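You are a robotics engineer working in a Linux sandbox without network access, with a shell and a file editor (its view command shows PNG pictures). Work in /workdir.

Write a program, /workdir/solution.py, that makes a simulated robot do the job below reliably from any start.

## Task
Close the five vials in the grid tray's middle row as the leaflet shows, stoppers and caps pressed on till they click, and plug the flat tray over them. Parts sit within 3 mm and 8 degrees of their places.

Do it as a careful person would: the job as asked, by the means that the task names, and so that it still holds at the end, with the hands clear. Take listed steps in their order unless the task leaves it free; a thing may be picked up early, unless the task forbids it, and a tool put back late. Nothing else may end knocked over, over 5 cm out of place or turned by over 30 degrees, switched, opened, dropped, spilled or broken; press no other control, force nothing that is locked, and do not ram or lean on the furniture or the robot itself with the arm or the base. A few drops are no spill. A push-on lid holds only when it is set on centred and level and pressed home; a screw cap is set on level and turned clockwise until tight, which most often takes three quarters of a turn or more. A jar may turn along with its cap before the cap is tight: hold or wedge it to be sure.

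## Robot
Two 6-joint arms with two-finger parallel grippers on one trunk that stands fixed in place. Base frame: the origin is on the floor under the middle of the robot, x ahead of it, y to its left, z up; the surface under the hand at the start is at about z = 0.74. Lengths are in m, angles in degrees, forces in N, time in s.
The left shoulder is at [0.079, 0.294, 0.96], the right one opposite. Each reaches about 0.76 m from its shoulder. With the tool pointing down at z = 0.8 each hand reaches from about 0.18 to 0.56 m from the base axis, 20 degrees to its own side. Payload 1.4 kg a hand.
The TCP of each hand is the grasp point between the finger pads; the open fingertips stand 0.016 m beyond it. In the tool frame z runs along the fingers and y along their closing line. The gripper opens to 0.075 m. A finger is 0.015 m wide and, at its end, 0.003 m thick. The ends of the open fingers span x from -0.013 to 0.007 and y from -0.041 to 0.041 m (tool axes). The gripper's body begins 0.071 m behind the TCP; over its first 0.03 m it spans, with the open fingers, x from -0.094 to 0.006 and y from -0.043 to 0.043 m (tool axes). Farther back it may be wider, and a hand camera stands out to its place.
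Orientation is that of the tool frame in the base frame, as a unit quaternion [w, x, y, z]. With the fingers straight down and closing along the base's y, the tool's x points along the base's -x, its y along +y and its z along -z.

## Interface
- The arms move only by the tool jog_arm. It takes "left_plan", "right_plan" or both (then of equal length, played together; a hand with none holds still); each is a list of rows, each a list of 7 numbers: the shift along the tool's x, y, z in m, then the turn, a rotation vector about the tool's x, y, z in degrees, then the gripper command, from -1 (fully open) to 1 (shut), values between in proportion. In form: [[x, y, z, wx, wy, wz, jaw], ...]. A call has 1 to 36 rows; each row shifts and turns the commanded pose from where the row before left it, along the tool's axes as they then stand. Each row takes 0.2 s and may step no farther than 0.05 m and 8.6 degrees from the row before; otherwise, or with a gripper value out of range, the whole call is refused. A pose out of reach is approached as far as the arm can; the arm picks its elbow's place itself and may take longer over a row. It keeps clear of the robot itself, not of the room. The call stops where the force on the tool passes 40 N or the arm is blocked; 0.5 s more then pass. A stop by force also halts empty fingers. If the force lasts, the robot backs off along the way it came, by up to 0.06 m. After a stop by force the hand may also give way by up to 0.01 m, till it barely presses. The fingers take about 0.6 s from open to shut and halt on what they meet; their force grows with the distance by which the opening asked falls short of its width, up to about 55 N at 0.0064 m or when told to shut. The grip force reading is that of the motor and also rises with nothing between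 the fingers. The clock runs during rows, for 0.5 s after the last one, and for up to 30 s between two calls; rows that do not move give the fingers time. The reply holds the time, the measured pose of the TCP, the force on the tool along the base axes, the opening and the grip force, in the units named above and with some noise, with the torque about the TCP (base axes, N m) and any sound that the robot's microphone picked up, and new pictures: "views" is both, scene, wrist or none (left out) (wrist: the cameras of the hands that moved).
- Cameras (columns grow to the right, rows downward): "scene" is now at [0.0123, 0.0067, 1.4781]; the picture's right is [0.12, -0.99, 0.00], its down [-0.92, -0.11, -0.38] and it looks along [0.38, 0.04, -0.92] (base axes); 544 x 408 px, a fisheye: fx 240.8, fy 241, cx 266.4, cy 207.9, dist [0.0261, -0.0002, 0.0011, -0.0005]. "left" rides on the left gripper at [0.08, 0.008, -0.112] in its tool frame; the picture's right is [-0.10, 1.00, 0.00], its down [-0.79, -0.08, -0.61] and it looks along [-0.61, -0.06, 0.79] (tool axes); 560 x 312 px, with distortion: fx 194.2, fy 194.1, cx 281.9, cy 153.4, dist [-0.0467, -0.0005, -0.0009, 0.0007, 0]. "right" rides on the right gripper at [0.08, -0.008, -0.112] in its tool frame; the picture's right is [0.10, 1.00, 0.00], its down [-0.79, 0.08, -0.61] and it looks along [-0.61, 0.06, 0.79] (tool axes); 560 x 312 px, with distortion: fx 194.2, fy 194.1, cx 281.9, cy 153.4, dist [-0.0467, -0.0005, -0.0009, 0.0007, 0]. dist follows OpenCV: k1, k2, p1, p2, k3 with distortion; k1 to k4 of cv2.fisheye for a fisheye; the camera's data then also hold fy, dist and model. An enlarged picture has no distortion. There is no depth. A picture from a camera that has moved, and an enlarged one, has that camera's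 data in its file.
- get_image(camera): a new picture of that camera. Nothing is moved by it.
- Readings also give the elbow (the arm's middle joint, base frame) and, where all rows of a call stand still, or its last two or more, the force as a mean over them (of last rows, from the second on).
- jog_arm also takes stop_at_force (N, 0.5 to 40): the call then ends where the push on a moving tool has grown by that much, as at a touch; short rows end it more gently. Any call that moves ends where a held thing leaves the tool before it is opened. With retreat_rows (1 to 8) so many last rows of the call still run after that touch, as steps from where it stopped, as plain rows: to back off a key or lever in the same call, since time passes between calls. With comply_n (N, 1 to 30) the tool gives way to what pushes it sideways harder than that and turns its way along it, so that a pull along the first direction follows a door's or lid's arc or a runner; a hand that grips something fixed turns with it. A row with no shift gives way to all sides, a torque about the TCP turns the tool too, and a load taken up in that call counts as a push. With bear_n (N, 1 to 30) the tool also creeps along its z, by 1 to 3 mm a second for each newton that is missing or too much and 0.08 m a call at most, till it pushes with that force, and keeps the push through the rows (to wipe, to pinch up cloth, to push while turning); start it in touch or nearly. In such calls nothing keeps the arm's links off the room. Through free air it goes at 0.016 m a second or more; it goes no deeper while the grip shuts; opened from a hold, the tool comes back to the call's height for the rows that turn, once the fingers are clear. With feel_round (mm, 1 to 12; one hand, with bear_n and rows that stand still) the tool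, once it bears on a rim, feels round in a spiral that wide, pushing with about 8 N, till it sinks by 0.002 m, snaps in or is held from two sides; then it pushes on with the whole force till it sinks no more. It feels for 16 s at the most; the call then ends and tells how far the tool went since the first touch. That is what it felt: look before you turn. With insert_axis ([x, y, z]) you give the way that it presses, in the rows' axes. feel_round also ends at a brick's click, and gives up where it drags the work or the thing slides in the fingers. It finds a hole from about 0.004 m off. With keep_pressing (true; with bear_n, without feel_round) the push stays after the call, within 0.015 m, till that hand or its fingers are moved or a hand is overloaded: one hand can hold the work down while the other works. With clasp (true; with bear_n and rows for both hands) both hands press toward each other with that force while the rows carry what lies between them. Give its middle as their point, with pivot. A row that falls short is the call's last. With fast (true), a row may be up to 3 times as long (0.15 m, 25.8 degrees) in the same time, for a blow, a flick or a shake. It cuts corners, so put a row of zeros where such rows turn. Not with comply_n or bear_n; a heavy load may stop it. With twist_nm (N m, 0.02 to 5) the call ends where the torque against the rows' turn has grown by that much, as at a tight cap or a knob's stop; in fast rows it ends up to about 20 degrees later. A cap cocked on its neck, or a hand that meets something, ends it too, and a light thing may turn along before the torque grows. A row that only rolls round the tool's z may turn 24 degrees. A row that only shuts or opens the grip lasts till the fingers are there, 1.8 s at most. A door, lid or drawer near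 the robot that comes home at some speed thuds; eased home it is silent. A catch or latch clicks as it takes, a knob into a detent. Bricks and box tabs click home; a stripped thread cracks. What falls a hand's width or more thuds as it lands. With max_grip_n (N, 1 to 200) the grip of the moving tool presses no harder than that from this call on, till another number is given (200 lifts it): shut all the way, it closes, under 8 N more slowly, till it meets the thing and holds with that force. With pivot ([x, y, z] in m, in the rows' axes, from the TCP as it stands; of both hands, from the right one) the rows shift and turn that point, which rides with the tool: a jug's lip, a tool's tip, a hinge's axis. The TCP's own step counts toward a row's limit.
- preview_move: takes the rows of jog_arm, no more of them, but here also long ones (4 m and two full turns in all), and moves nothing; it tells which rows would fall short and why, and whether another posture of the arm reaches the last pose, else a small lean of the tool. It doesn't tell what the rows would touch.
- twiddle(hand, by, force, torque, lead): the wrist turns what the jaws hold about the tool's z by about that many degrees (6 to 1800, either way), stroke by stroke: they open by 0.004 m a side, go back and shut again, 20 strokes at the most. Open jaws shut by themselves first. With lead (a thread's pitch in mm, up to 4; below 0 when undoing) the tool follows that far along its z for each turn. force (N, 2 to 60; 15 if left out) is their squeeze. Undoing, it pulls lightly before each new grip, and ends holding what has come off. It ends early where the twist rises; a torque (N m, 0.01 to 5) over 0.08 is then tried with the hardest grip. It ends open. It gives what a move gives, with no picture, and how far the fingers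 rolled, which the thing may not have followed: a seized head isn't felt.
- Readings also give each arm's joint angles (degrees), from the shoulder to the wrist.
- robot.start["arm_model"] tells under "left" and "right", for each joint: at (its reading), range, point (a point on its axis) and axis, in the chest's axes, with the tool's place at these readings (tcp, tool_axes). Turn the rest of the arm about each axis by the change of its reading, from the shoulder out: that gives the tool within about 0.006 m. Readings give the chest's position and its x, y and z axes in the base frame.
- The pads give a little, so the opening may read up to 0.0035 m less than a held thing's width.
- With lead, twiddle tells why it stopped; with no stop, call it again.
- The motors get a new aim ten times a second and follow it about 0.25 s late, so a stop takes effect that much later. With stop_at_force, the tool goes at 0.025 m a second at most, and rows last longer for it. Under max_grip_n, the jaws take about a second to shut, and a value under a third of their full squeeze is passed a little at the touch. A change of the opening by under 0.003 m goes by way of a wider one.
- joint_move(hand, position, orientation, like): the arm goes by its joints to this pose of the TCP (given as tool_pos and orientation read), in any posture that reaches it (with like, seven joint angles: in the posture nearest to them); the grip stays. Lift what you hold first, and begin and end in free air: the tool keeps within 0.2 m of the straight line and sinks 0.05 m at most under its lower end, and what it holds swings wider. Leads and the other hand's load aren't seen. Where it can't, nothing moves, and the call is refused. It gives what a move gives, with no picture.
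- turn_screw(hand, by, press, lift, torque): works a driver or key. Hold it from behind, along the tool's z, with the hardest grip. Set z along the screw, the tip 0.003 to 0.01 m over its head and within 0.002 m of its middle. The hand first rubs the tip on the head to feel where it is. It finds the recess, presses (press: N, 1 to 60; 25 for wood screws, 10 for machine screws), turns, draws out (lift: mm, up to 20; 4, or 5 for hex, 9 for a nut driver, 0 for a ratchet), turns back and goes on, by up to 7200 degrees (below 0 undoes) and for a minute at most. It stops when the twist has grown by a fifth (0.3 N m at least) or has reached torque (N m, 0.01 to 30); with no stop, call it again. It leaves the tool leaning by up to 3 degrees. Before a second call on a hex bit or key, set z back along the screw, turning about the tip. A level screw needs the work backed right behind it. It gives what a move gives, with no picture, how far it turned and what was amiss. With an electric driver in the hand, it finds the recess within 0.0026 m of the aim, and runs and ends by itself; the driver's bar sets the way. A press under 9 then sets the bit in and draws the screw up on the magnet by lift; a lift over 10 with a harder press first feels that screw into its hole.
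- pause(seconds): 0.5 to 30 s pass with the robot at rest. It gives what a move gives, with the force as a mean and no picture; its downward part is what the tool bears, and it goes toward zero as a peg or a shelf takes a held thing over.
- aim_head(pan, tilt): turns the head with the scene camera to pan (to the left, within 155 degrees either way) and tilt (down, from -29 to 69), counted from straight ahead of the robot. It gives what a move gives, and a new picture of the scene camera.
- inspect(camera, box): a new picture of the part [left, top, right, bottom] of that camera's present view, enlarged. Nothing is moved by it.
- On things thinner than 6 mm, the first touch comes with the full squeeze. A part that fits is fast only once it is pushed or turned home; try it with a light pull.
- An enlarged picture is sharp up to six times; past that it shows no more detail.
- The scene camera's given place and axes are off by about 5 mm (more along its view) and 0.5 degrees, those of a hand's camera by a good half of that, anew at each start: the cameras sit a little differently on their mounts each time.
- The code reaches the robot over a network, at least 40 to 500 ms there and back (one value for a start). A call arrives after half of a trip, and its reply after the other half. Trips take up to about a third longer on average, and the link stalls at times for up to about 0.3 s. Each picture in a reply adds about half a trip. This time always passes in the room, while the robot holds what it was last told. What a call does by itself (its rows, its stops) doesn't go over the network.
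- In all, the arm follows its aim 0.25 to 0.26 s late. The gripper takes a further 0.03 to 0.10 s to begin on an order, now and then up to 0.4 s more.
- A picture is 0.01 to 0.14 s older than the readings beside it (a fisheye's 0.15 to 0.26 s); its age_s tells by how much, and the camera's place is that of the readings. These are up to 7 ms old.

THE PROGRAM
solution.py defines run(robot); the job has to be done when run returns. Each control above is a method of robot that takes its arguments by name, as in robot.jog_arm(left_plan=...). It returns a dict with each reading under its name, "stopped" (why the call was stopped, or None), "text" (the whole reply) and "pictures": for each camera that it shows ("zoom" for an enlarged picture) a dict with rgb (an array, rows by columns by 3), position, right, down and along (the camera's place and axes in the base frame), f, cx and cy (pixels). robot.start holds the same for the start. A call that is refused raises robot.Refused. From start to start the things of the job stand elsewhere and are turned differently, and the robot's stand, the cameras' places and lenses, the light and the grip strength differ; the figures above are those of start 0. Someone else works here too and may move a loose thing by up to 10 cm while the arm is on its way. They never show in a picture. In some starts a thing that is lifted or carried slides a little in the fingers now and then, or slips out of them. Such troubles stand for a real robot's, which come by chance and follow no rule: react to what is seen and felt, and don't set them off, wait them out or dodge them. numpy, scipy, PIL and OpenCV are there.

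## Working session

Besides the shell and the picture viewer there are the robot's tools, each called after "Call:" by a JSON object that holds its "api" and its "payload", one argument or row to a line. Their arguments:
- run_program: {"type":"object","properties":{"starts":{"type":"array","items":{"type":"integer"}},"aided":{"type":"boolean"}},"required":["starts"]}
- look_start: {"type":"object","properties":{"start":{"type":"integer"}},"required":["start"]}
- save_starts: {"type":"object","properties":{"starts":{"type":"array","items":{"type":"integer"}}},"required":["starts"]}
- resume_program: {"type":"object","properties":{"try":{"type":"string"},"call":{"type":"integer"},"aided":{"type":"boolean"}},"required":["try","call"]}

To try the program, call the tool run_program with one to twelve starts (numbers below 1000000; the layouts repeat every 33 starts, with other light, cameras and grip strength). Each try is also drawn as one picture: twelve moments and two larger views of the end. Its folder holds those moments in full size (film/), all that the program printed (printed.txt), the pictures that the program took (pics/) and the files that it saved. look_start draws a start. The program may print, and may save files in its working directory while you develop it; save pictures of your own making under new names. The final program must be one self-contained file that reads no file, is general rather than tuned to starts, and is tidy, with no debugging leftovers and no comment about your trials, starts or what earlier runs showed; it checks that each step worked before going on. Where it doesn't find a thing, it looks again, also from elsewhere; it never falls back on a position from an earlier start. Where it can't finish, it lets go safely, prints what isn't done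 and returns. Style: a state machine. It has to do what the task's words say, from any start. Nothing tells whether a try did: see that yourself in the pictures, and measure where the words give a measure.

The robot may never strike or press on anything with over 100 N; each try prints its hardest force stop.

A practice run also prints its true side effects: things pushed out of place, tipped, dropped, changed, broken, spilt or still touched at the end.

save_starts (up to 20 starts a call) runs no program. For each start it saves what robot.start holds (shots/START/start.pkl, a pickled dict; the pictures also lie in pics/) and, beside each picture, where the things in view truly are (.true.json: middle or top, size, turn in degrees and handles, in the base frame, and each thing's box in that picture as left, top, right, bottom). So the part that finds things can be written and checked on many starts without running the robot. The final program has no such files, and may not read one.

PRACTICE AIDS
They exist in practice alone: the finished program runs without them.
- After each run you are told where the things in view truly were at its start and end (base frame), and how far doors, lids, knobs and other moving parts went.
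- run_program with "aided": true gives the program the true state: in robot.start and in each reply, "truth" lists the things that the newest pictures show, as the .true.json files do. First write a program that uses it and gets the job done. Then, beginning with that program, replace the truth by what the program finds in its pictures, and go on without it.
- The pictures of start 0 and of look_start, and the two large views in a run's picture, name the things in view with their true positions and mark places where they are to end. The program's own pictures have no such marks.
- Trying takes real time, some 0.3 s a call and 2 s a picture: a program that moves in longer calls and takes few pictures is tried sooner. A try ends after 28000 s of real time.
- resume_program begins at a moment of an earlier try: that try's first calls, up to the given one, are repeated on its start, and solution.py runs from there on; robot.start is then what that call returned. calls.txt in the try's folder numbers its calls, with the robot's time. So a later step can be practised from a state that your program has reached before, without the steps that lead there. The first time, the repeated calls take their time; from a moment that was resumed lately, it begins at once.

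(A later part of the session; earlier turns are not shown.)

```bash
cd /workdir && cat src/27_survey* src/30_arm*
```

```text
# ---------------------------------------------------------------- finding things on the table

WORKSPACE_MIDDLE = np.array([0.56, -0.03, TABLE])
WORKSPACE_HALF = np.array([0.41, 0.63])


def level_grid(middle, half, pace, height):
    """Points of a level grid; rows run along x, columns along y."""
    xs, ys = (np.arange(m - h, m + h, pace) for m, h in zip(middle, np.broadcast_to(half, 2)))
    return np.stack(np.broadcast_arrays(xs[:, None], ys, height), -1)


def opened(mask, size):
    return cv2.morphologyEx(mask.astype(np.uint8), cv2.MORPH_OPEN, cv2.getStructuringElement(cv2.MORPH_ELLIPSE, (size, size)))


def hole_spots(view, near, radius):
    """Round dark spots of a hole's size on the level of the tray's top."""
    pace = 1.5 * MM
    grid = level_grid(near[:2], radius, pace, TRAY_TOP)
    white = whiteness(view.sample(grid))
    dark = opened(white < 0.82 * cv2.morphologyEx(white, cv2.MORPH_CLOSE, np.ones((27, 27))), 3)
    _, _, stats, middles = cv2.connectedComponentsWithStats(dark)
    area = stats[:, 4] * pace ** 2 / (np.pi * HOLE_RADIUS ** 2)
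    fill = stats[:, 4] / stats[:, 2:4].max(1).clip(1) ** 2
    spots = middles[(area > 0.55) & (area < 1.6) & (fill > 0.55)]
    return grid[0, 0] + np.c_[spots[:, ::-1] * pace, np.zeros(len(spots))]


def tray_guesses(spots, expected, count=8):
    """The placements of the hole grid that explain most spots, each with its pairs (spot, hole)."""
    seen, model = spots[:, 0] + 1j * spots[:, 1], HOLES[:, 0] + 1j * HOLES[:, 1]
    guesses = []
    for a, b in itertools.permutations(seen, 2):
        factor = (b - a) / HOLE_PITCH
        if factor.imag < 0 or not 0.82 < abs(factor) < 1.2:
            continue
        for middle in a - factor * model:
            gaps = abs(seen[:, None] - middle - factor * model)
            near = np.flatnonzero(gaps.min(1) < 10 * MM)
            score = (1 - gaps.min(1)[near] / (20 * MM)).sum() - 10 * abs(middle - complex(*expected[:2]))
            guesses.append((score, middle, np.angle(factor), near, gaps.argmin(1)[near]))
    kept = []
    for _, middle, angle, near, holes in sorted(guesses, key=lambda guess: -guess[0]):
        if len(near) < 4 or len(kept) == count:
            break
        pose = spun(Z, angle) + [middle.real, middle.imag, TRAY_TOP]
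        if all(norm(pose(SOCKETS) - other(SOCKETS)).max() > 25 * MM for other, _, _ in kept):
            kept.append((pose, spots[near], HOLES[holes]))
    return kept


def find_tray(view, near, radius, spread):
    """The best match of the grid tray within `radius` of a point, or None."""
    matches, white = [], whiteness(view.rgb)
    for guess, spots, holes in tray_guesses(hole_spots(view, near, radius + 0.15), near):
        pixels = view.project(spots)
        step = robust_fit(lambda x: (view.project(guess.stepped(x)(holes)) - pixels).ravel(),
                          np.zeros(6), np.asarray(spread), 1.5, 6)
        matches.append(match_edges(view, white, tray_outline, guess, spread,
                                   (3 * MM, 1.5 * MM, 0), 0.08, start=guess.stepped(step)))
    best = best_of(matches)
    return best if best.share > 0.45 and best.count > 70 else None


class TableMap(View):
    """Pictures from one place, redrawn as if the camera looked straight down; later ones replace earlier ones."""
    PACE = 1.25 * MM
    ON_TABLE = np.array([0.03, 0.03, 1e-4, 1e-3, 1e-3, 0.2])

    def __init__(self, views, middle, half):
        grid = level_grid(middle, half, self.PACE, TABLE)
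        rgb, seen = views[0].sample(grid), views[0].shows(views[0].project(grid))
        coarse = rgb.copy()
        for view in views[1:]:
            part = view.shows(view.project(grid))
            fine = view.sample(grid)[part]
            rgb[part] = fine * np.median((coarse[part][::7] + 1) / (fine[::7] + 1), 0)
        eye = views[0].pose.p
        cy, cx, f = (eye - grid[0, 0]) / self.PACE + [0.5, 0.5, 0]
        super().__init__({"rgb": rgb, "f": f, "cx": cx, "cy": cy, "position": eye, "right": Y, "down": X, "along": -Z})
        self.grid = grid
        self.clear &= seen
        self.compare_with_table()

    def compare_with_table(self):
        """Gives each pixel its colour relative to the bare table near it, and marks what is not table."""
        logs = np.log(cv2.GaussianBlur(self.rgb, (0, 0), 0.8) + 8)
        green = (logs[..., 1] - logs[..., 0] > 0.08) & (logs[..., 1] > logs[..., 2] - 0.1) & (self.clear > 0)
        table = np.median(logs[green][::11], 0) if green.sum() > 500 else np.zeros(3)
        for _ in range(2):
            self.light = (logs - table)[..., 1]
            self.red, _, self.blue = np.moveaxis(logs - table, 2, 0) - self.light
            bare = (np.hypot(self.red, self.blue) < 0.12) & (self.light > -0.6) & (self.clear > 0)
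            sums = cv2.resize(np.dstack([logs, bare]) * bare[..., None], None, fx=1 / 8, fy=1 / 8, interpolation=cv2.INTER_AREA)
            sums = cv2.GaussianBlur(sums, (0, 0), 5) + 0.01 * sums.mean((0, 1)) + 1e-9
            table = cv2.resize(sums[..., :3] / sums[..., 3:], bare.shape[::-1])
        self.bare = opened(bare, 3) > 0
        self.top = np.zeros_like(self.clear)
        for patch in sorted(self.patches(opened(bare, 9), 0.01), key=len)[-1:]:
            cv2.fillConvexPoly(self.top, cv2.convexHull(patch.astype(np.int32)), 1)

    def patches(self, mask, least, most=np.inf):
        """Pixels of the connected parts of a mask whose areas lie between the bounds."""
        _, labels, stats, _ = cv2.connectedComponentsWithStats(mask.astype(np.uint8) & self.clear)
        return [np.argwhere(labels[top:top + height, left:left + width] == label)[:, ::-1] + [left, top]
                for label, (left, top, width, height, area) in enumerate(stats)
                if label and least < area * self.PACE ** 2 < most]

    def stains(self, image, cover):
        """At how many points the cover's slab is darker than elsewhere along it, with no post before it."""
        eye, face = cover.inverse(self.pose.p), level_grid((0, 0), (0.129, 0.019), 2 * MM, SLAB.centre[2])
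        shades = self.value(image, cover(face))
        spots = face[shades < np.median(shades, 0) - 0.4]
        hidden = [post.blocks[-1].beside(spots, eye) < 3 * MM for post in POSTS if eye[2] < SLAB.centre[2]]
        return len(spots) - np.sum(hidden)

    def fit_cover(self, image, middle, lengthwise, tilt):
        """Its size gives its height but roughly, so it is put on the table if it is near; a likely pose counts more."""
        alone, level = abs(tilt) in (0, *COVERS.rests), TABLE + 2.5 * MM * (tilt == 0)
        guess = lengthwise @ COVERS.resting(tilt) + Z * level
        face = np.r_[guess(SLAB.centre)[:2], guess(SLAB.points)[:, 2].max() - 6 * MM]
        pose, share, count = match_edges(self, image, cover_outline, guess + (self.on_level(middle, face[2]) - face),
                                         [0.03, 0.03, 5 * MM, 0.015 if alone else 0.1, 0.04, 0.1],
                                         (10 * MM, 5 * MM, 3 * MM, 0, 0), 0.15, lengthwise.R, centre=SLAB.centre)
        count /= 1 + self.stains(image, pose) / 100
        gap, sight = pose(COVER.points)[:, 2].min() - level, pose(SLAB.centre) - self.pose.p
        if abs(gap) > 16 * MM:
            return Match(pose, share, 0.6 * count * (gap > 0))
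        return Match(pose + sight * -gap / sight[2], share, count * (1.2 if alone else 1))

    def find_cover(self, white):
        """Tries the cover at every roll on every long white patch."""
        image, matches = greyness(self.rgb) + self.light, []
        bright = (self.light + self.red > white - 0.25) & (self.blue > -0.4) & ~self.bare
        for patch in self.patches(opened(bright, 5) & self.top, 15e-4, 0.03):
            middle, sides, angle = cv2.minAreaRect(patch.astype(np.float32))
            if max(sides) * self.PACE > 0.2:
                lengthwise = spun(Z, -angle * DEG + (np.pi / 2 if sides[0] > sides[1] else 0))
                matches += [self.fit_cover(image, middle, lengthwise, tilt) for tilt in (-64, 64, *range(-165, 181, 15))]
        return best_of(match for match in matches if match.share > 0.4 and match.count).pose

    def find_stand(self, cover):
        """The cover's stand: under the cover, or wherever much is left unexplained."""
        image = greyness(self.rgb)
        rest = cv2.distanceTransform(1 - opened(~self.bare & self.clear & self.top, 7), cv2.DIST_L2, 3) * self.PACE
        places = self.grid[::3, ::3][(opened(~self.bare, 25) & self.top & (rest < 45 * MM))[::3, ::3] > 0]
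        guesses = seek(self, image, STAND.outline, Pose(places[:1]), places - places[0], 5 * MM, 0.05) if len(places) else []
        if cover is not None:
            beneath = Pose([[*cover(SLAB.centre)[:2], TABLE]])
            guesses += seek(self, image, STAND.outline, beneath, disc(np.eye(3), 30 * MM, 3 * MM), 4 * MM, 0.05)
        matches = [match_edges(self, image, STAND.outline, guess, self.ON_TABLE / 3, (6 * MM, 3 * MM, 0), 0.12)
                   for guess in guesses]
        return best_of(match for match in matches if match.share > 0.4 and match.count > 20).pose

    def value(self, image, points):
        at = np.clip(self.project(points) + 0.5, 0, self.size - 1).astype(int)
        return image[at[..., 1], at[..., 0]]

    def find_parts(self):
        near_top = cv2.dilate(self.top, np.ones((9, 9)))
        grey = (abs(self.red - 0.26) < 0.13) & (abs(self.blue - 0.09) < 0.17)
        marks = ((CAPS, self.blue > 0.45, 350, 1000, 7), (VIALS, grey & (self.light > -0.08), 170, 800, 13),
                 (STOPPERS, grey & (self.light < -0.5), 170, 520, 9))
        things = []
        for kind, mask, least, most, height in marks:
            image = kind.feature(self.rgb)
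            for patch in self.patches(opened(mask & self.clear, 7) & near_top, least * MM ** 2, most * MM ** 2):
                guess = Pose(self.on_level(patch.mean(0), TABLE + height * MM) - Z * height * MM)
                match = match_edges(self, image, kind.shape.outline, guess, self.ON_TABLE * [1, 1, 1, 1, 1, 1e-3],
                                    (4 * MM, 0), 2 * kind.contrast)
                if match.share > 0.57:
                    things.append(Thing(kind.shape, match.pose))
                    self.hide(*things[-1], 3)
        return things

    def find_clutter(self):
        """Upright cylinders round all that is neither table nor a known thing, and tall boxes for the large."""
        things, eye = [], self.pose.p
        for patch in self.patches(opened(~self.bare & self.clear & self.top, 7), 2.5e-4):
            points = self.on_level(patch, TABLE)
            frame = spun(Z, bearing(points.mean(0) - eye)) + [*eye[:2], TABLE]
            local = frame.inverse(points)
            (near, right, _), (far, left, _) = local.min(0), local.max(0)
            radius = (left - right) / 2
            if radius < 55 * MM:
                height = max(1.3 * (far - near - 2 * radius) / far * (eye[2] - TABLE), 10 * MM) + 6 * MM
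                block = Block((radius / MM + 2, 0), (radius / MM + 2, height / MM))
                things.append(Thing(Shape(block), frame @ Pose([near + radius, left - radius, 0])))
            else:
                half = np.ptp(points, axis=0) / 2
                block = Block((1, 0), (1, min(2 * half.max() / MM, 280)), half=half[:2] / MM)
                things.append(Thing(Shape(block), Pose(points.min(0) + half)))
        return things


def find_leaflet(view, tray):
    """The board that stands behind the tray, or None."""
    image = whiteness(view.rgb)
    guesses = spun(Z, both_ways(15 * DEG, 3 * DEG)) @ LEAFLET_LEAN + [tray.p[0] + 0.13, tray.p[1], TABLE]
    guess = seek(view, image, LEAFLET.outline, guesses, disc(np.eye(3), 0.22, 7 * MM), 9 * MM, 0.05)[0]
    match = match_edges(view, image, LEAFLET.outline, guess, TableMap.ON_TABLE, (20 * MM, 10 * MM, 0), 0.08)
    return match.pose if match.share > 0.35 else None


class Head:
    """The head camera, which always looks down on the table in the same way."""

    def __init__(self, robot):
        self.robot, self.whole, self.pose = robot, None, None

    def overview(self):
        """The whole picture, and enlarged tiles of the table."""
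        self.whole = View(self.robot.aim_head(pan=0, tilt=66)["pictures"]["scene"])
        self.pose = self.whole.pose
        return [self.whole] + [self.look_at(WORKSPACE_MIDDLE + [x, y, 0], 0.21)
                               for x in (-0.19, 0.12) for y in (0.36, 0.01, -0.34)]

    def look_at(self, point, radius):
        reply = self.robot.inspect(camera="scene", box=self.whole.box_around(point, radius))
        return View(reply["pictures"]["zoom"], self.pose)

    def look_over(self, tray):
        return self.look_at(tray(Z * 50 * MM), 0.175)

    def register(self, tray):
        """Corrects the camera's pose by the grid tray, which now holds all its vials."""
        view = self.look_over(tray)
        view.hide(CLOSED_ROW, tray)
        self.pose = tray @ sight_tray(view, tray).inverse @ view.pose


class Scene:
    """What stands on the table, as the head camera shows it. `stacks` counts the parts on each of the five seats."""

    def __init__(self, views, stacks):
        self.map = chart = TableMap(views, WORKSPACE_MIDDLE, WORKSPACE_HALF)
        self.things = [Thing(TRUNK, Pose())]
        match = find_tray(chart, WORKSPACE_MIDDLE, 0.25, chart.ON_TABLE)
        if match is None:
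            raise Trouble("the grid tray is not to be seen")
        self.tray = match.pose
        white = np.median(chart.value(chart.light + chart.red, self.tray((HOLES[1:5] + HOLES[5:9]) / 2)))
        self.add(TRAY, self.tray)
        for seat in np.flatnonzero(stacks):
            self.add(CLOSED_VIAL, self.tray @ Pose(HOLES[seat]))
        views[0].hide(TRAY, self.tray, 0)
        self.add(LEAFLET, find_leaflet(views[0], self.tray), 4)
        cover = chart.find_cover(white)
        self.add(COVER, cover)
        self.add(STAND, chart.find_stand(cover))
        self.things += chart.find_parts()
        self.things += chart.find_clutter()

    def add(self, shape, pose, border=2):
        if pose is not None:
            self.things.append(Thing(shape, pose))
            self.map.hide(shape, pose, border)

    def loose(self, kind):
        return [thing.pose for thing in self.things if thing.shape is kind.shape]

    def without(self, point):
        """All things but the part that stands at that point, or the vial under it."""
        return [thing for thing in self.things
                if norm(thing.pose(Z * 25 * MM * (thing.shape is CLOSED_VIAL)) - point) > 4 * MM or thing.shape is STAND]


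# ---------------------------------------------------------------- arms

SHOULDER, UPPER_ARM, FOREARM, WRIST = 0.02 * X, 0.264 * Z, 0.245 * X + 0.06 * Z, 0.074 * X
LINKS = ((Z, SHOULDER), (Y, UPPER_ARM), (Y, FOREARM), (Y, WRIST), (Z, 0 * X), (X, 0 * X))
FLANGE = spun(Y, np.pi / 2) @ Pose([0.044, 0, 0.1663])
LOWEST_ANGLES = np.array([-135, -12, -60, -83, -72, -112]) * DEG
HIGHEST_ANGLES = np.array([135, 110, 62, 83, 72, 112]) * DEG
STIFFNESS = np.array([80, 100, 100, 10, 10, 10])
NO_LOAD = np.zeros((0, 4))


def link_frames(angles):
    """The frames at the ends of an arm's links, from its base."""
    steps = (spun(axis, angle) @ Pose(link) for (axis, link), angle in zip(LINKS, np.moveaxis(angles, -1, 0)))
    return list(itertools.accumulate(steps, Pose.__matmul__))


def joint_angles(tool):
    """The angles, elbow up, for a tool pose given from the arm's base; out of reach the arm comes out straight."""
    wrist = tool @ FLANGE.inverse
    swing = bearing(wrist.p)
    wrist = spun(Z, -swing) @ wrist
    R = wrist.R
    pitch, roll = np.arctan2(-R[..., 2, 0], R[..., 0, 0]), np.arctan2(-R[..., 1, 2], R[..., 1, 1])
    span = wrist.p - SHOULDER - spun(Y, pitch)(WRIST)
    upper, fore = norm(UPPER_ARM), norm(FOREARM)
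    bend = np.arccos(np.clip((norm(span) ** 2 - upper ** 2 - fore ** 2) / (2 * upper * fore), -1, 1))
    shoulder = np.arctan2(span[..., 0], span[..., 2]) - np.arctan2(fore * np.sin(bend), upper + fore * np.cos(bend))
    elbow = bend - np.arctan2(FOREARM[0], FOREARM[2])
    return np.stack([swing, shoulder, elbow, pitch - shoulder - elbow, np.arcsin(R[..., 1, 0].clip(-1, 1)), roll], -1)


def slack(angles):
    """How far the joints are from the nearest end of their ranges."""
    return np.minimum(angles - LOWEST_ANGLES, HIGHEST_ANGLES - angles).min(-1)


def rows_between(start, goal, jaw, pace):
    shift, spin = goal.p - start.p, turn_of(start.R.T @ goal.R)
    count = int(np.ceil(max(1, norm(shift) / pace, norm(spin) / min(8 * DEG, 5 * pace))))
    return [[*map(float, shift @ start.R @ turn(spin * i / count) / count), *map(float, spin / count / DEG), jaw]
            for i in range(count)]


class Kinematics:
    """Where the tool truly is at the angles that the motors read.

    The errors are: the joints' zeros, their sag, a shift and turn at the tool, and those of the head camera's frame.
    """
    SPREAD = np.r_[np.array([1.2, 1.5, 1.5, 3, 2, 3, 0.6, 0.6, 0.6, 0.4, 0.5]) * DEG,
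                   [0.7 * MM] * 3, [0.3 * DEG] * 3, 8 * MM, 8 * MM, 2 * MM, 0.4 * DEG]
    USUAL_SAG = np.array([0.4, 0.3, 0.6, 0.9, 0.5]) * DEG

    def __init__(self, base, errors=0 * SPREAD):
        self.errors = errors
        self.base = spun(Z, errors[20]) @ Pose(base) + errors[17:20]
        self.tip = Pose().stepped(errors[11:17])

    def bend(self, angles):
        _, upper, elbow, wrist, yaw, _ = np.moveaxis(angles, -1, 0)
        fore, pitch = np.cos(upper + elbow - 0.24), upper + elbow + wrist
        k = self.errors[6:11] + self.USUAL_SAG
        return self.errors[:6] + np.stack([0 * yaw, k[0] * np.sin(upper) + k[1] * fore, k[2] * fore,
                                           k[3] * np.cos(pitch) * np.cos(yaw), -k[4] * np.sin(pitch) * np.sin(yaw),
                                           0 * yaw], -1)

    def tool(self, angles):
        return self.base @ link_frames(angles + self.bend(angles))[-1] @ FLANGE @ self.tip

    def solve(self, tool):
        bent = joint_angles(self.base.inverse @ tool @ self.tip.inverse)
        return bent - self.bend(bent - self.bend(bent))

    def balls(self, angles, hand):
        """The balls of a hand, and some for the forearm, at each row of angles."""
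        _, elbow, wrist, _, _, last = link_frames(angles + self.bend(angles))
        forearm = self.base(np.linspace(wrist.p, elbow.p, 6, axis=1)[:, :3])
        return np.concatenate([placed(self.base @ last @ FLANGE @ self.tip, hand),
                               np.insert(forearm, 3, 42 * MM, axis=2)], 1)


class Arm:
    """One arm, moved in true poses: a model fitted to its camera's pictures corrects the readings."""

    def __init__(self, robot, side):
        self.robot, self.side = robot, side
        joints = np.array(robot.start["arm_model"][side]["point"]) + robot.start["chest position"]
        self.base = np.r_[joints[0, :2], joints[1, 2]]
        self.model = Kinematics(self.base)
        self.sightings, self.calibrated, self.snapped = [], False, False
        self.take(robot.start)
        self.aim, self.asked_opening = self.read, self.opening
        self.lens = robot.start["pictures"][side]
        self.given_mount = self.mount = self.read.inverse @ View(self.lens).pose
        outward = np.sign(self.base[1])
        self.park = leaning(65 * DEG * outward, 10 * DEG) + self.base + [0.1, 0.25 * outward, 0.04]

    def take(self, reply):
        w, x, y, z = reply[self.side + "_orientation"]
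        self.read = Pose(reply[self.side + "_tool_pos"], Rotation.from_quat([x, y, z, w]).as_matrix())
        self.opening = reply[self.side + "_gripper_width"]
        self.force = np.array(reply.get(self.side + "_mean force", reply[self.side + "_ft_force"]))
        for sound in re.findall("snap|click|pop", str(reply.get("heard"))):
            self.snapped = sound != "pop"
        self.reply = reply

    @property
    def angles(self):
        return joint_angles(self.read + -self.base)

    @property
    def pose(self):
        return self.model.tool(self.angles)

    def reading(self, angles):
        return link_frames(angles)[-1] @ FLANGE + self.base

    def angles_for(self, tool):
        angles = self.model.solve(tool)
        if slack(angles) < -5 * DEG:
            raise Trouble(f"the {self.side} arm cannot reach that far")
        return angles

    def learn(self, landmark, seen):
        """Refits the model, given where a landmark is and where it now seems to be."""
        self.sightings.append((self.angles, self.pose.inverse @ seen))
        angles, from_tool = zip(*self.sightings)
        angles, from_tool = np.array(angles), Pose.stack(from_tool)
        weight = np.r_[[1 / MM] * 3, [4 / DEG] * 3]

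        def misses(errors):
            return ((Kinematics(self.base, errors).tool(angles) @ from_tool).step_to(landmark) * weight).ravel()

        errors = self.model.errors
        for scale in (5.0, 1.2):
            errors = robust_fit(misses, errors, Kinematics.SPREAD * scale, scale)
        if norm(misses(errors).reshape(-1, 6)[:, :3]).max() > 10 or norm(errors[17:19]) > 30 * MM:
            raise Trouble(f"the {self.side} hand's views of the grid tray do not agree")
        self.model = Kinematics(self.base, errors)

    def drive(self, legs, rest=0, **options):
        """Takes the commanded pose through pairs of an aim and a pace, and then stands still for `rest` rows."""
        jaw, rows = float(np.clip(1 - 2 * self.asked_opening / FULLY_OPEN, -1, 1)), []
        for aim, pace in legs:
            rows += rows_between(self.aim, aim, jaw, pace)
            self.aim = aim
        rows += [[0, 0, 0, 0, 0, 0, jaw]] * rest
        for first in range(0, len(rows), 36):
            self.take(self.robot.jog_arm(**{self.side + "_plan": rows[first:first + 36]}, **options))
            if self.reply["stopped"] or "out of reach" in self.reply["text"]:
                self.aim = self.read
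                raise Trouble(f"the {self.side} arm stopped short ({self.reply['stopped'] or 'out of reach'})")

    def follow(self, route, rest=0):
        """Moves through free air along pairs of joint angles and a pace."""
        self.drive([(self.reading(angles), pace) for angles, pace in route], rest)
        self.aim = self.aim.stepped(0.3 * self.aim.step_to(self.read))

    def nudge(self, step, pace=6 * MM, rest=1):
        """Adds a shift, or a shift and a turn, to the commanded pose."""
        self.drive([(self.aim.stepped(np.r_[step, np.zeros(6 - len(step))]), pace)], rest)

    def step_at(self, point, shift, spin):
        """The step of the tool that shifts a point of it, and turns it about that point."""
        return np.r_[shift - np.cross(spin, self.pose.R @ point), spin]

    def slide(self, goal, pace=8 * MM, rest=1):
        """Moves straight to a pose near by."""
        self.nudge(self.read.step_to(self.reading(self.angles_for(goal))), pace, rest)

    def settle(self, goal, within, point=np.zeros(3), tries=6, turn_within=1.2 * DEG):
        """Corrects for the joints' friction till a point of the tool is where it would be at `goal`."""
        for _ in range(tries):
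            miss, spin = goal(point) - self.pose(point), self.pose.step_to(goal)[3:]
            if norm(miss / within) < 1 and norm(spin) < turn_within:
                return
            self.nudge(self.step_at(point, 0.7 * miss, 0.5 * spin))

    def give(self, point, force):
        """The step of the commanded pose by which the soft joints press a point of the tool with that force."""
        moved = self.reading(self.angles + 1e-5 * np.eye(6))
        torques = (moved(point) - self.read(point)) @ force / 1e-5
        return torques / STIFFNESS @ self.read.step_to(moved) / 1e-5

    def relax(self, rest=0):
        self.drive([(self.read, 12 * MM)], rest)

    def grip(self, opening, force=200):
        self.asked_opening = min(opening, FULLY_OPEN)
        self.drive([], 3, max_grip_n=force)

    def body(self, tool, opening, load=NO_LOAD):
        """The hand, its load and the forearm, as a thing in the other arm's way."""
        balls = self.model.balls(self.model.solve(tool[None]), np.r_[hand_balls(opening) + [0, 0, 0, 6 * MM], load])
        return Thing(Cloud(balls[0]), Pose())

    def hide_in(self, view):
        for *centre, radius in self.model.balls(self.angles[None], hand_balls(self.opening))[0]:
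            view.mask(centre + circle(12) @ view.pose.R.T * (radius + 10 * MM))

    def as_view(self, picture):
        view = View(picture)
        self.read = view.pose @ self.given_mount.inverse
        view.tool = self.pose
        view.pose = view.tool @ self.mount
        for slab in finger_slabs(self.opening, 0.8 * MM):
            view.mask(view.tool(slab))
        return view

    def look(self):
        return self.as_view(self.robot.get_image(camera=self.side)["pictures"][self.side])

    def enlarge(self, point, radius):
        box = View(self.lens, self.pose @ self.mount).box_around(point, radius)
        return self.robot.inspect(camera=self.side, box=box)["pictures"]["zoom"]

    def look_at(self, point, radius):
        return self.as_view(self.enlarge(point, radius))

    def find_mount(self):
        """Finds where the camera sits from a picture of the open fingertips."""
        view = View(self.enlarge(self.pose(Z * 8 * MM), 32 * MM), self.given_mount)
        match = best_of(match_edges(view, darkness(view.rgb), fingertips_outline, Pose(shift * MM * X),
                                    [0.02] * 3 + [0.5 * DEG] * 3, (6 * MM, 3 * MM, MM, 0, 0), 0.12) for shift in (0, 4, -4))
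        if match.share > 0.6:
            self.mount = match.pose.inverse @ self.given_mount
        return match.share > 0.6
```

```bash
cd /workdir && cat src/40_planning*
```

```text
# ---------------------------------------------------------------- routes and grips

ROOMY = 60 * MM


def clearance(balls, things, most=ROOMY):
    """The least gap, up to `most`, between each set of balls and the things."""
    centres, radii = balls[..., :3], balls[..., 3]
    low, high = (centres - radii[..., None]).min(1) - most, (centres + radii[..., None]).max(1) + most
    gaps = np.full(len(balls), most)
    for shape, pose in things:
        corners = pose(shape.points)
        near = ((low < corners.max(0)) & (high > corners.min(0))).all(1)
        gaps[near] = np.minimum(gaps[near], (shape.distance(pose.inverse(centres[near])) - radii[near]).min(1))
    return gaps


def headroom(balls):
    return (balls[..., 2] - balls[..., 3]).min(1) - TABLE


def raised(arm, angles, level):
    """The angles that have the tool at least at that level, and no nearer the arm's base than need be."""
    tool = arm.model.tool(angles)
    pulls = np.outer(np.r_[0:0.2:0.015, 0:-0.1:-0.02], unit((arm.base - tool.p) * [1, 1, 0]))
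    options = arm.model.solve(tool + pulls + Z * max(level - tool.p[2], 0))
    return next(iter(options[slack(options) >= min(slack(angles) - 1e-3, 0)]), angles)


def find_route(arm, goal, things, hand, margin):
    """The lowest way to `goal` that keeps `margin` from all things but near its ends, else the one that is least tight."""
    ends, routes = (arm.angles, arm.angles_for(goal)), []
    levels = TABLE + np.array([0, 0.09, 0.12, 0.15, 0.19, 0.25, 0.33])
    for lift, level, inward in itertools.product((0, 0.3, 0.6), levels, (0, 0.25)):
        first, last = (raised(arm, end, level) for end in ends)
        middles = np.linspace(first, last, 5)[1:4] if lift else np.array([first + last]) / 2
        middles = (middles + [0, -inward - lift, inward, 0, 0, 0]).clip(LOWEST_ANGLES, HIGHEST_ANGLES)
        corners = np.array([ends[0], first, *(raised(arm, middle, level) for middle in middles), last, ends[1]])
        angles = np.concatenate([np.linspace(a, b, 2 + int(abs(b - a).max() / DEG)) for a, b in zip(corners, corners[1:])])
        balls = arm.model.balls(angles, hand)
        way = np.r_[0, np.cumsum(norm(np.diff(balls[..., :3], axis=0)).max(1))]
        gaps = np.minimum(clearance(balls, things), headroom(balls))
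        wanted = np.minimum(margin, np.minimum(gaps[0] + 0.2 * way, gaps[-1] + 0.2 * (way[-1] - way)))
        routes.append(((wanted - gaps).max(), angles, way, gaps))
        if routes[-1][0] < 2 * MM:
            break
    _, angles, way, gaps = min(routes, key=lambda route: route[0])
    if gaps.min() < min(0, gaps[0], gaps[-1]) - 2 * MM:
        raise Trouble(f"there is no free way for the {arm.side} arm")
    paces = np.clip(0.55 * minimum_filter1d(gaps, 7), 7 * MM, 30 * MM)
    rows = np.r_[0, np.cumsum(np.diff(way) / paces[1:])]
    marks = np.linspace(0, rows[-1], 2 + int(rows[-1]))[1:]
    return [(each, 45 * MM) for each in np.stack([np.interp(marks, rows, joint) for joint in angles.T], 1)]


def travel(arm, goal, things, load=NO_LOAD, margin=22 * MM, rest=2):
    hand = np.r_[hand_balls(max(arm.opening, arm.asked_opening)), load]
    arm.follow(find_route(arm, goal, things, hand, margin), rest)


def parking_pose(arm, things, load):
    """The pose nearest the arm's own place, out of the head's sight, in which its load touches nothing."""
    out, roll = combinations([0, 0.05, 0.1], both_ways(90 * DEG, 15 * DEG))
    tools = arm.park @ spun(Z, roll) + np.outer(out, unit(arm.park.p - arm.base))
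    return tools[clearance(placed(tools, load), things).argmax()]


def lookouts(arm, points, things, margin, random):
    """Joint angles, of many kinds, at which the hand is in free air and its camera has most of the points in sight."""
    count, middle = 4000, points.mean(0)
    heading, pitch, roll = random.uniform([-50, 0, -75], [50, 70, 75], (count, 3)).T * DEG
    tools = leaning(bearing(middle - arm.base) + heading, pitch) @ spun(Z, roll)
    tools += middle - (tools @ arm.mount @ Pose(random.uniform([-0.08, -0.09, 0.16], [0.08, 0.02, 0.3], (count, 3)))).p
    angles = arm.model.solve(tools)
    tools, angles = tools[slack(angles) > 5 * DEG], angles[slack(angles) > 5 * DEG]
    view = View(arm.lens, arm.mount)
    for slab in finger_slabs(FULLY_OPEN, MM):
        view.mask(slab)
    balls = arm.model.balls(angles, hand_balls(FULLY_OPEN))
    return angles[(view.shows(view.project(tools.inverse(points))).mean(1) > 0.8)
                  & (unit(tools(arm.mount.p) - middle)[:, 2] > 0.45)
                  & (np.minimum(clearance(balls, things), headroom(balls)) >= margin)]


def awkwardness(arm, tools, targets, opening, things):
    """Grows as the joints near their ends, as the hand nears the things, and where these hide the targets from
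    its camera; infinite where a pose cannot be taken."""
    costs, hand = np.full(len(tools), np.inf), hand_balls(opening)
    angles = arm.model.solve(tools)
    able = np.flatnonzero(slack(angles) > 0)
    balls = arm.model.balls(angles[able], hand)
    able, balls = able[headroom(balls) > 0], balls[headroom(balls) > 0]
    gaps = np.minimum(clearance(balls, things, 25 * MM), headroom(balls[:, np.flatnonzero(hand[:, 2] < -30 * MM)]))
    able, gaps = able[gaps > 0], gaps[gaps > 0]
    sight = np.linspace(tools[able](arm.mount.p), targets[able], 20, axis=1)[:, 2:-2]
    costs[able] = (6 * np.exp(-gaps / (5 * MM)) + 3 * np.exp(-slack(angles[able]) / (8 * DEG))
                   + 8 * (clearance(np.insert(sight, 3, 4 * MM, axis=2), things, MM) < 0))
    return costs


def pressing_pose(arm, tip, target, things):
    """An easy pose, not far from the present one, that has the tip of the closed fingers at the target."""
    tools = leaning(*combinations(np.arange(-120, 121, 5) * DEG, np.arange(10, 51, 2.5) * DEG)) @ Pose(-tip) + target
    costs = awkwardness(arm, tools, tools.p, 0, things) + 6 * norm(arm.pose.step_to(tools)[:, 3:])
    costs[slack(arm.model.solve(tools + Z * -30 * MM)) < 0] = np.inf
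    if not np.isfinite(costs.min()):
        raise Trouble(f"the {arm.side} arm cannot press there")
    return tools[costs.argmin()]


# A pose of a part, and where that is. For each arm and grip: the cost, and the best of the part's like poses.
Stop = namedtuple("Stop", "place costs parts")
# Who takes the part, from where and how; then where it goes: to a seat, given by its number, or to one of two others.
Plan = namedtuple("Plan", "cost arm part grip target place")
ON_TABLE, IN_THE_AIR = "table", "air"
NO_PLAN = Plan(np.inf, None, None, None, None, None)


class Planner:
    """Chooses arm and grip for parts of one kind; where no single grip will do, by way of the table or the other hand."""
    EASY = 7.0

    def __init__(self, scene, kind, seats, arms, troubles, regrips):
        self.scene, self.kind, self.seats, self.arms, self.grips = scene, kind, seats, arms, kind.grips
        self.random, self.noise, self.regrip_cost = np.random.default_rng(troubles), 0.5 * troubles, 3.0 + regrips

    def stop(self, pose, things, place=ON_TABLE, allowed=True):
        grips, parts = self.grips, pose @ self.kind.turns
        tools = parts[None] @ grips.poses[:, None]
        tips, way_out = tools(FINGER_TIP * Z), self.kind.way_out(tools, grips.exits[:, None])
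        costs = np.where(allowed, self.noise * self.random.random((len(self.arms), len(grips.poses), len(parts))), np.inf)
        for (arm, own), each, width in itertools.product(zip(self.arms, costs), (tools, tools + way_out), np.unique(grips.widths)):
            some = np.isfinite(own) & (grips.widths == width)[:, None]
            own[some] += awkwardness(arm, each[some], tips[some], width + FINGER_PLAY, things) / 2
        return Stop(place, costs.min(2), parts[costs.argmin(2)])

    def seat_stops(self):
        poses = self.scene.tray @ Pose(HOLES + Z * self.kind.home)
        return [self.stop(poses[seat], self.scene.without(poses.p[seat]), seat) for seat in self.seats]

    def offer(self, arm, part, grip, things):
        """The stop at which the other arm takes the part from this one."""
        body = arm.body(part @ grip.poses, grip.widths + FINGER_PLAY)
        return self.stop(part, things + [body], IN_THE_AIR, [[[each is not arm]] for each in self.arms])

    def leg(self, take, give, onward=0.0):
        """The best plan in which one arm keeps one grip."""
        costs = take.costs + self.grips.costs + give.costs + onward
        best = arm, grip = np.unravel_index(costs.argmin(), costs.shape)
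        return Plan(costs[best], self.arms[arm], take.parts[best], self.grips.only(grip), give.parts[best], give.place)

    def free_places(self, things):
        """Random poses in which the part could lie on the table; for the cover, also poses on its stand."""
        count, chart, rests = 3000, self.scene.map, Pose.stack([self.kind.resting(tilt) for tilt in self.kind.rests])
        poses = spun(Z, self.random.uniform(0, 2 * np.pi, count)) @ rests[self.random.integers(len(rests), size=count)]
        poses += self.random.uniform([0.25, -0.4, TABLE], [0.62, 0.4, TABLE], (count, 3))
        balls = placed(poses, self.kind.shape.balls)
        on_table = chart.value(cv2.erode(chart.top, np.ones((61, 61))), balls[..., :3] * [1, 1, 0] + Z * TABLE).all(1)
        stands = [pose @ COVER_ON_STAND for shape, pose in things if shape is STAND and self.kind is COVERS]
        return [*poses[on_table][clearance(balls[on_table], things, 20 * MM) >= 20 * MM][:60],
                *(pose @ Pose(X * self.random.uniform(-15, 15) * MM) for pose in stands)]

    def hand_overs(self, take, onward, things):
        """Plans that hold the cover out for the other hand, in random poses between the arms."""
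        for *middle, yaw, roll in self.random.uniform([0.33, -0.1, 0.88, 0, 0], [0.5, 0.1, 0.98, 7, 7], (60, 5)):
            pose = spun(Z, yaw) @ spun(X, roll) @ Pose(-SLAB.centre) + middle
            plan = self.leg(take, self.stop(pose, things, IN_THE_AIR, np.isfinite(take.costs)[..., None]))
            if np.isfinite(plan.cost) and clearance(placed(pose[None], COVER.balls), things) > 40 * MM:
                offer = self.offer(plan.arm, plan.target, plan.grip, things)
                yield plan._replace(cost=plan.cost + self.regrip_cost + (offer.costs + self.grips.costs + onward).min())

    def first_leg(self, plan, take, give, things):
        """The given plan or, if that is awkward and they are better, the first of several legs."""
        stops = []
        for patience in range(5):
            if plan.cost < self.EASY + 2.5 * patience:
                break
            stops += [self.stop(pose, things) for pose in self.free_places(things)]
            costs, onward = np.reshape([stop.costs for stop in stops], (-1, *give.costs.shape)), give.costs
            for _ in range(3):
                values = (costs + self.grips.costs + onward).min((1, 2), initial=100) + self.regrip_cost
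                onward = np.minimum(onward, (costs + values[:, None, None]).min(0, initial=np.inf))
            others = self.hand_overs(take, onward, things) if self.kind is COVERS and take.place else ()
            plan = min([plan, *map(partial(self.leg, take), stops, values), *others], key=lambda each: each.cost)
        if not np.isfinite(plan.cost):
            raise Trouble(f"no way is found to move the {self.kind.name}")
        return plan

    def fetch(self, parts):
        """The next move, given the loose parts' poses."""
        takes, gives = [self.stop(pose, self.scene.without(pose.p)) for pose in parts], self.seat_stops()
        plans = [[self.leg(take, give) for give in gives] for take in takes]
        costs = np.array([[plan.cost for plan in row] for row in plans]).clip(0, 2 * self.EASY)
        costs += [[min(take.costs.min(), 20) / 100] for take in takes]
        part, seat = min(zip(*linear_sum_assignment(costs)), key=costs.__getitem__)
        return self.first_leg(plans[part][seat], takes[part], gives[seat], self.scene.without(parts[part].p))

    def take_over(self, arm, grip):
        """The other arm's move with the part that this one holds out."""
        take, give = self.offer(arm, arm.pose @ grip.poses.inverse, grip, self.scene.things), self.seat_stops()[0]
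        return self.first_leg(self.leg(take, give), take, give, self.scene.things)

    def put_away(self, arm, grip):
        """Where to set down the part that the arm holds with that grip."""
        self.grips += grip.only(None)
        give = self.seat_stops()[0]
        take = Stop(None, np.full(give.costs.shape, np.inf), give.parts)
        take.costs[self.arms.index(arm), -1] = 0
        return self.first_leg(NO_PLAN, take, give, self.scene.things)
```

```bash
cd /workdir && cat src/50_handling*
```

```text
# ---------------------------------------------------------------- close work

FINE = 0.5 * MM
LIGHT_PUSH = 3.0


def sight_tray(view, guess):
    spread = [0.03, 0.03, 0.02, 0.03, 0.03, 0.1]
    image, guesses = whiteness(view.rgb), guess + np.outer(both_ways(9 * MM, 3 * MM), Z)
    start = seek(view, image, tray_outline, guesses, disc(np.eye(3), 15 * MM, 2 * MM), 2 * MM, 0.03)[0]
    match = match_edges(view, image, tray_outline, start, spread, (3 * MM, 1.5 * MM, 0, 0), 0.08)
    if match.share < 0.7:
        match = best_of([match, find_tray(view, guess.p, 0.15, spread) or match])
    if match.share < 0.45:
        raise Trouble("the grid tray is not where it was seen")
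    return match.pose


def sight_part(arm, kind, guesses, radius, spread, axes=np.eye(3), above=-np.inf):
    """Matches of a part within `radius` of each guess, the likeliest first; only what is `above` that height counts."""
    view = arm.look_at(guesses[0](kind.shape.centre), 0.9 * kind.shape.size + radius + MM)
    image, outline = kind.feature(view.rgb), partial(kind.outline, above=above)
    starts = seek(view, image, outline, guesses, disc(view.pose.R, radius, FINE), FINE, kind.contrast)
    return (match_edges(view, image, outline, start, spread, (1.4 * FINE, FINE, 0.6 * FINE), kind.contrast, axes,
                        centre=kind.shape.centre) for start in starts)


def sight_resting(arm, kind, guess, radius):
    if kind is COVERS:
        return sight_cover(arm.look(), guess, arm.pose.p, Z, [2 * MM, 3 * MM, 3 * MM, 0.08, 0.02, 0.02])
    guesses = guess + np.outer(both_ways(12 * MM, 3 * MM), unit(guess.p - arm.pose(arm.mount.p)))
    match = best_of(sight_part(arm, kind, guesses, radius, [0.02, 0.02, 0.012, 0.01, 0.01, 1e-4]))
    if match.share < 0.5:
        raise Trouble(f"the {kind.name} is not where it was seen")
    return match.pose


def sight_held(arm, kind, held):
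    """The part's pose in the tool's frame; its distance from the camera is taken to be as it was."""
    if kind is COVERS:
        with suppress(Trouble):
            held = sight_held_cover(arm.look(), arm.pose, held)
        return held
    middle = arm.pose @ Pose(held(kind.shape.centre))
    along = unit(middle.p - arm.pose(arm.mount.p))
    across = unit(np.cross(along, arm.pose.R[:, 0]))
    guesses = middle @ spun(Y, both_ways(24 * DEG, 2 * DEG)) @ middle.inverse @ arm.pose @ held
    match = next(sight_part(arm, kind, guesses, 5 * MM, [0.01, 0.002, 0.0005, 0.005, 0.05, 0.005],
                            np.c_[np.cross(across, along), across, along]))
    return arm.pose.inverse @ match.pose if match.share > 0.45 else held


def sight_seated(arm, kind, seat):
    """How far the part is from home, or None if it is not to be seen there."""
    hidden = kind.entry - kind.home if kind in (VIALS, STOPPERS) else 0
    match = next(sight_part(arm, kind, seat[None], 6 * MM, [0.003, 0.003, 0.015, 0.05, 0.05, 1e-4], above=hidden - MM))
    return norm(match.pose(kind.shape.centre) - seat(kind.shape.centre)) if match.share > 0.4 else None


def sight_cover(view, guess, near, free_axis, spread):
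    """The cover's pose. The spread holds at the point `near`, for its length, for `free_axis` and square to both."""
    image, pivot = colours(view.rgb), Pose(guess(COVER.nearest(guess.inverse(near))))
    third = unit(np.cross(guess.R @ [1, 0, 0.01], free_axis))
    guesses = pivot @ spun(free_axis, both_ways(24 * DEG, DEG)) @ pivot.inverse @ guess
    starts = seek(view, image, COVER.outline, guesses, disc(view.pose.R, 18 * MM, 1.5 * MM), 1.5 * MM, COVERS.contrast)
    match = best_of(match_edges(view, image, COVER.outline, guess, spread, (3 * MM, 1.5 * MM, 0, 0), COVERS.contrast,
                                np.c_[np.cross(free_axis, third), free_axis, third], start, guess.inverse(pivot.p))
                    for start in [guess] + starts[:5])
    if match.share < 0.5:
        raise Trouble("the cover is not where it should be")
    return match.pose


def sight_held_cover(view, tool, held):
    """The cover's pose in the tool's frame; it turns most easily about the pads' closing line."""
    return tool.inverse @ sight_cover(view, tool @ held, tool.p, tool.R[:, 1], [4 * MM, 1.2 * MM, 4 * MM, 0.1, 0.3, 0.008])


def follow_tray(view, tray):
    """The grid tray's place on the table, from the little of it that the picture may show."""
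    view.hide(CLOSED_ROW, tray)
    if view.shows(drawn(view, tray_outline, tray)[1]).sum() < 30:
        return tray
    match = match_edges(view, whiteness(view.rgb), tray_outline, tray, TableMap.ON_TABLE / 5, (4 * MM, 2 * MM, 0), 0.08)
    if match.share < 0.4:
        raise Trouble("the grid tray has been moved")
    return match.pose


def is_held(arm, grip):
    return -5 * MM < arm.opening - grip.widths < 3 * MM


def grasp(kind, plan, things):
    """Closes the fingers on a part, guided by the hand's camera; gives the part's pose in the tool's frame."""
    arm, part, grip, pads = plan.arm, plan.part, plan.grip.poses, Z * 10 * MM
    way_out = kind.way_out(part @ grip, plan.grip.exits)
    arm.asked_opening = plan.grip.widths + FINGER_PLAY
    travel(arm, part @ grip + way_out, things, rest=4)
    part = sight_resting(arm, kind, part, 14 * MM)
    try:
        arm.settle(part @ grip + 0.8 * way_out, (1.5 + 2.5 * abs(unit(way_out))) * MM, pads, 4)
        arm.slide(part @ grip + 0.15 * way_out, rest=2)
        if kind in SMALL_PARTS:
            part = sight_resting(arm, kind, part, 4 * MM)
        arm.settle(part @ grip, kind.precision, pads, 10)
        arm.grip(0, kind.squeeze)
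        if not is_held(arm, plan.grip):
            raise Trouble(f"the fingers have not closed on the {kind.name}")
    except Trouble:
        let_go(arm, kind, plan.grip)
        raise
    held = arm.pose.inverse @ part
    held += Y * -held(grip(pads))[1]
    return sight_held(arm, kind, held) if kind in SMALL_PARTS else held


def let_go(arm, kind, grip):
    arm.asked_opening = max(arm.opening + 8 * MM, grip.widths + FINGER_PLAY - 4 * MM * (kind in SMALL_PARTS))
    arm.relax(rest=3)
    arm.nudge(kind.way_out(arm.pose, grip.exits))


def lower(arm, goal, point, touch, push):
    """Lowers a point of the tool toward its place at `goal` till it presses with `push`, or till there is a click.

    More than `touch` above that place it should be in free air, so the force that is read there is the joints' friction.
    A level hand gives way at the wrist, and is steered back.
    """
    friction, steering = 2.0, 0.3 * Z if goal.axis[2] < -0.3 else 0.4
    for _ in range(45):
        miss = goal(point) - arm.pose(point)
        free = -miss[2] > touch
        if free:
            friction = np.clip(arm.force[2], friction, 4)
        load = arm.force[2] - friction
        if arm.snapped or load > push + 3 * free or miss[2] > 12 * MM:
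            return
        step = arm.give(point, -Z) if load > LIGHT_PUSH else np.r_[-2 * MM * Z, 0, 0, 0]
        arm.nudge(step + arm.step_at(point, 0.5 * miss * [1, 1, 0], steering * arm.pose.step_to(goal)[3:]), rest=0)


def work_in(arm, goal, point):
    """Stirs pins that rest in their funnels till they sink."""
    for _ in range(3):
        if (arm.pose(point) - goal(point))[2] > 2 * MM:
            arm.drive([(arm.aim + shift, 6 * MM) for shift in (*circle(8) * 4 * MM, 0 * X)])
            lower(arm, goal + (arm.pose(point) - goal(point)) * [1, 1, 0], point, np.inf, LIGHT_PUSH + 1)
```

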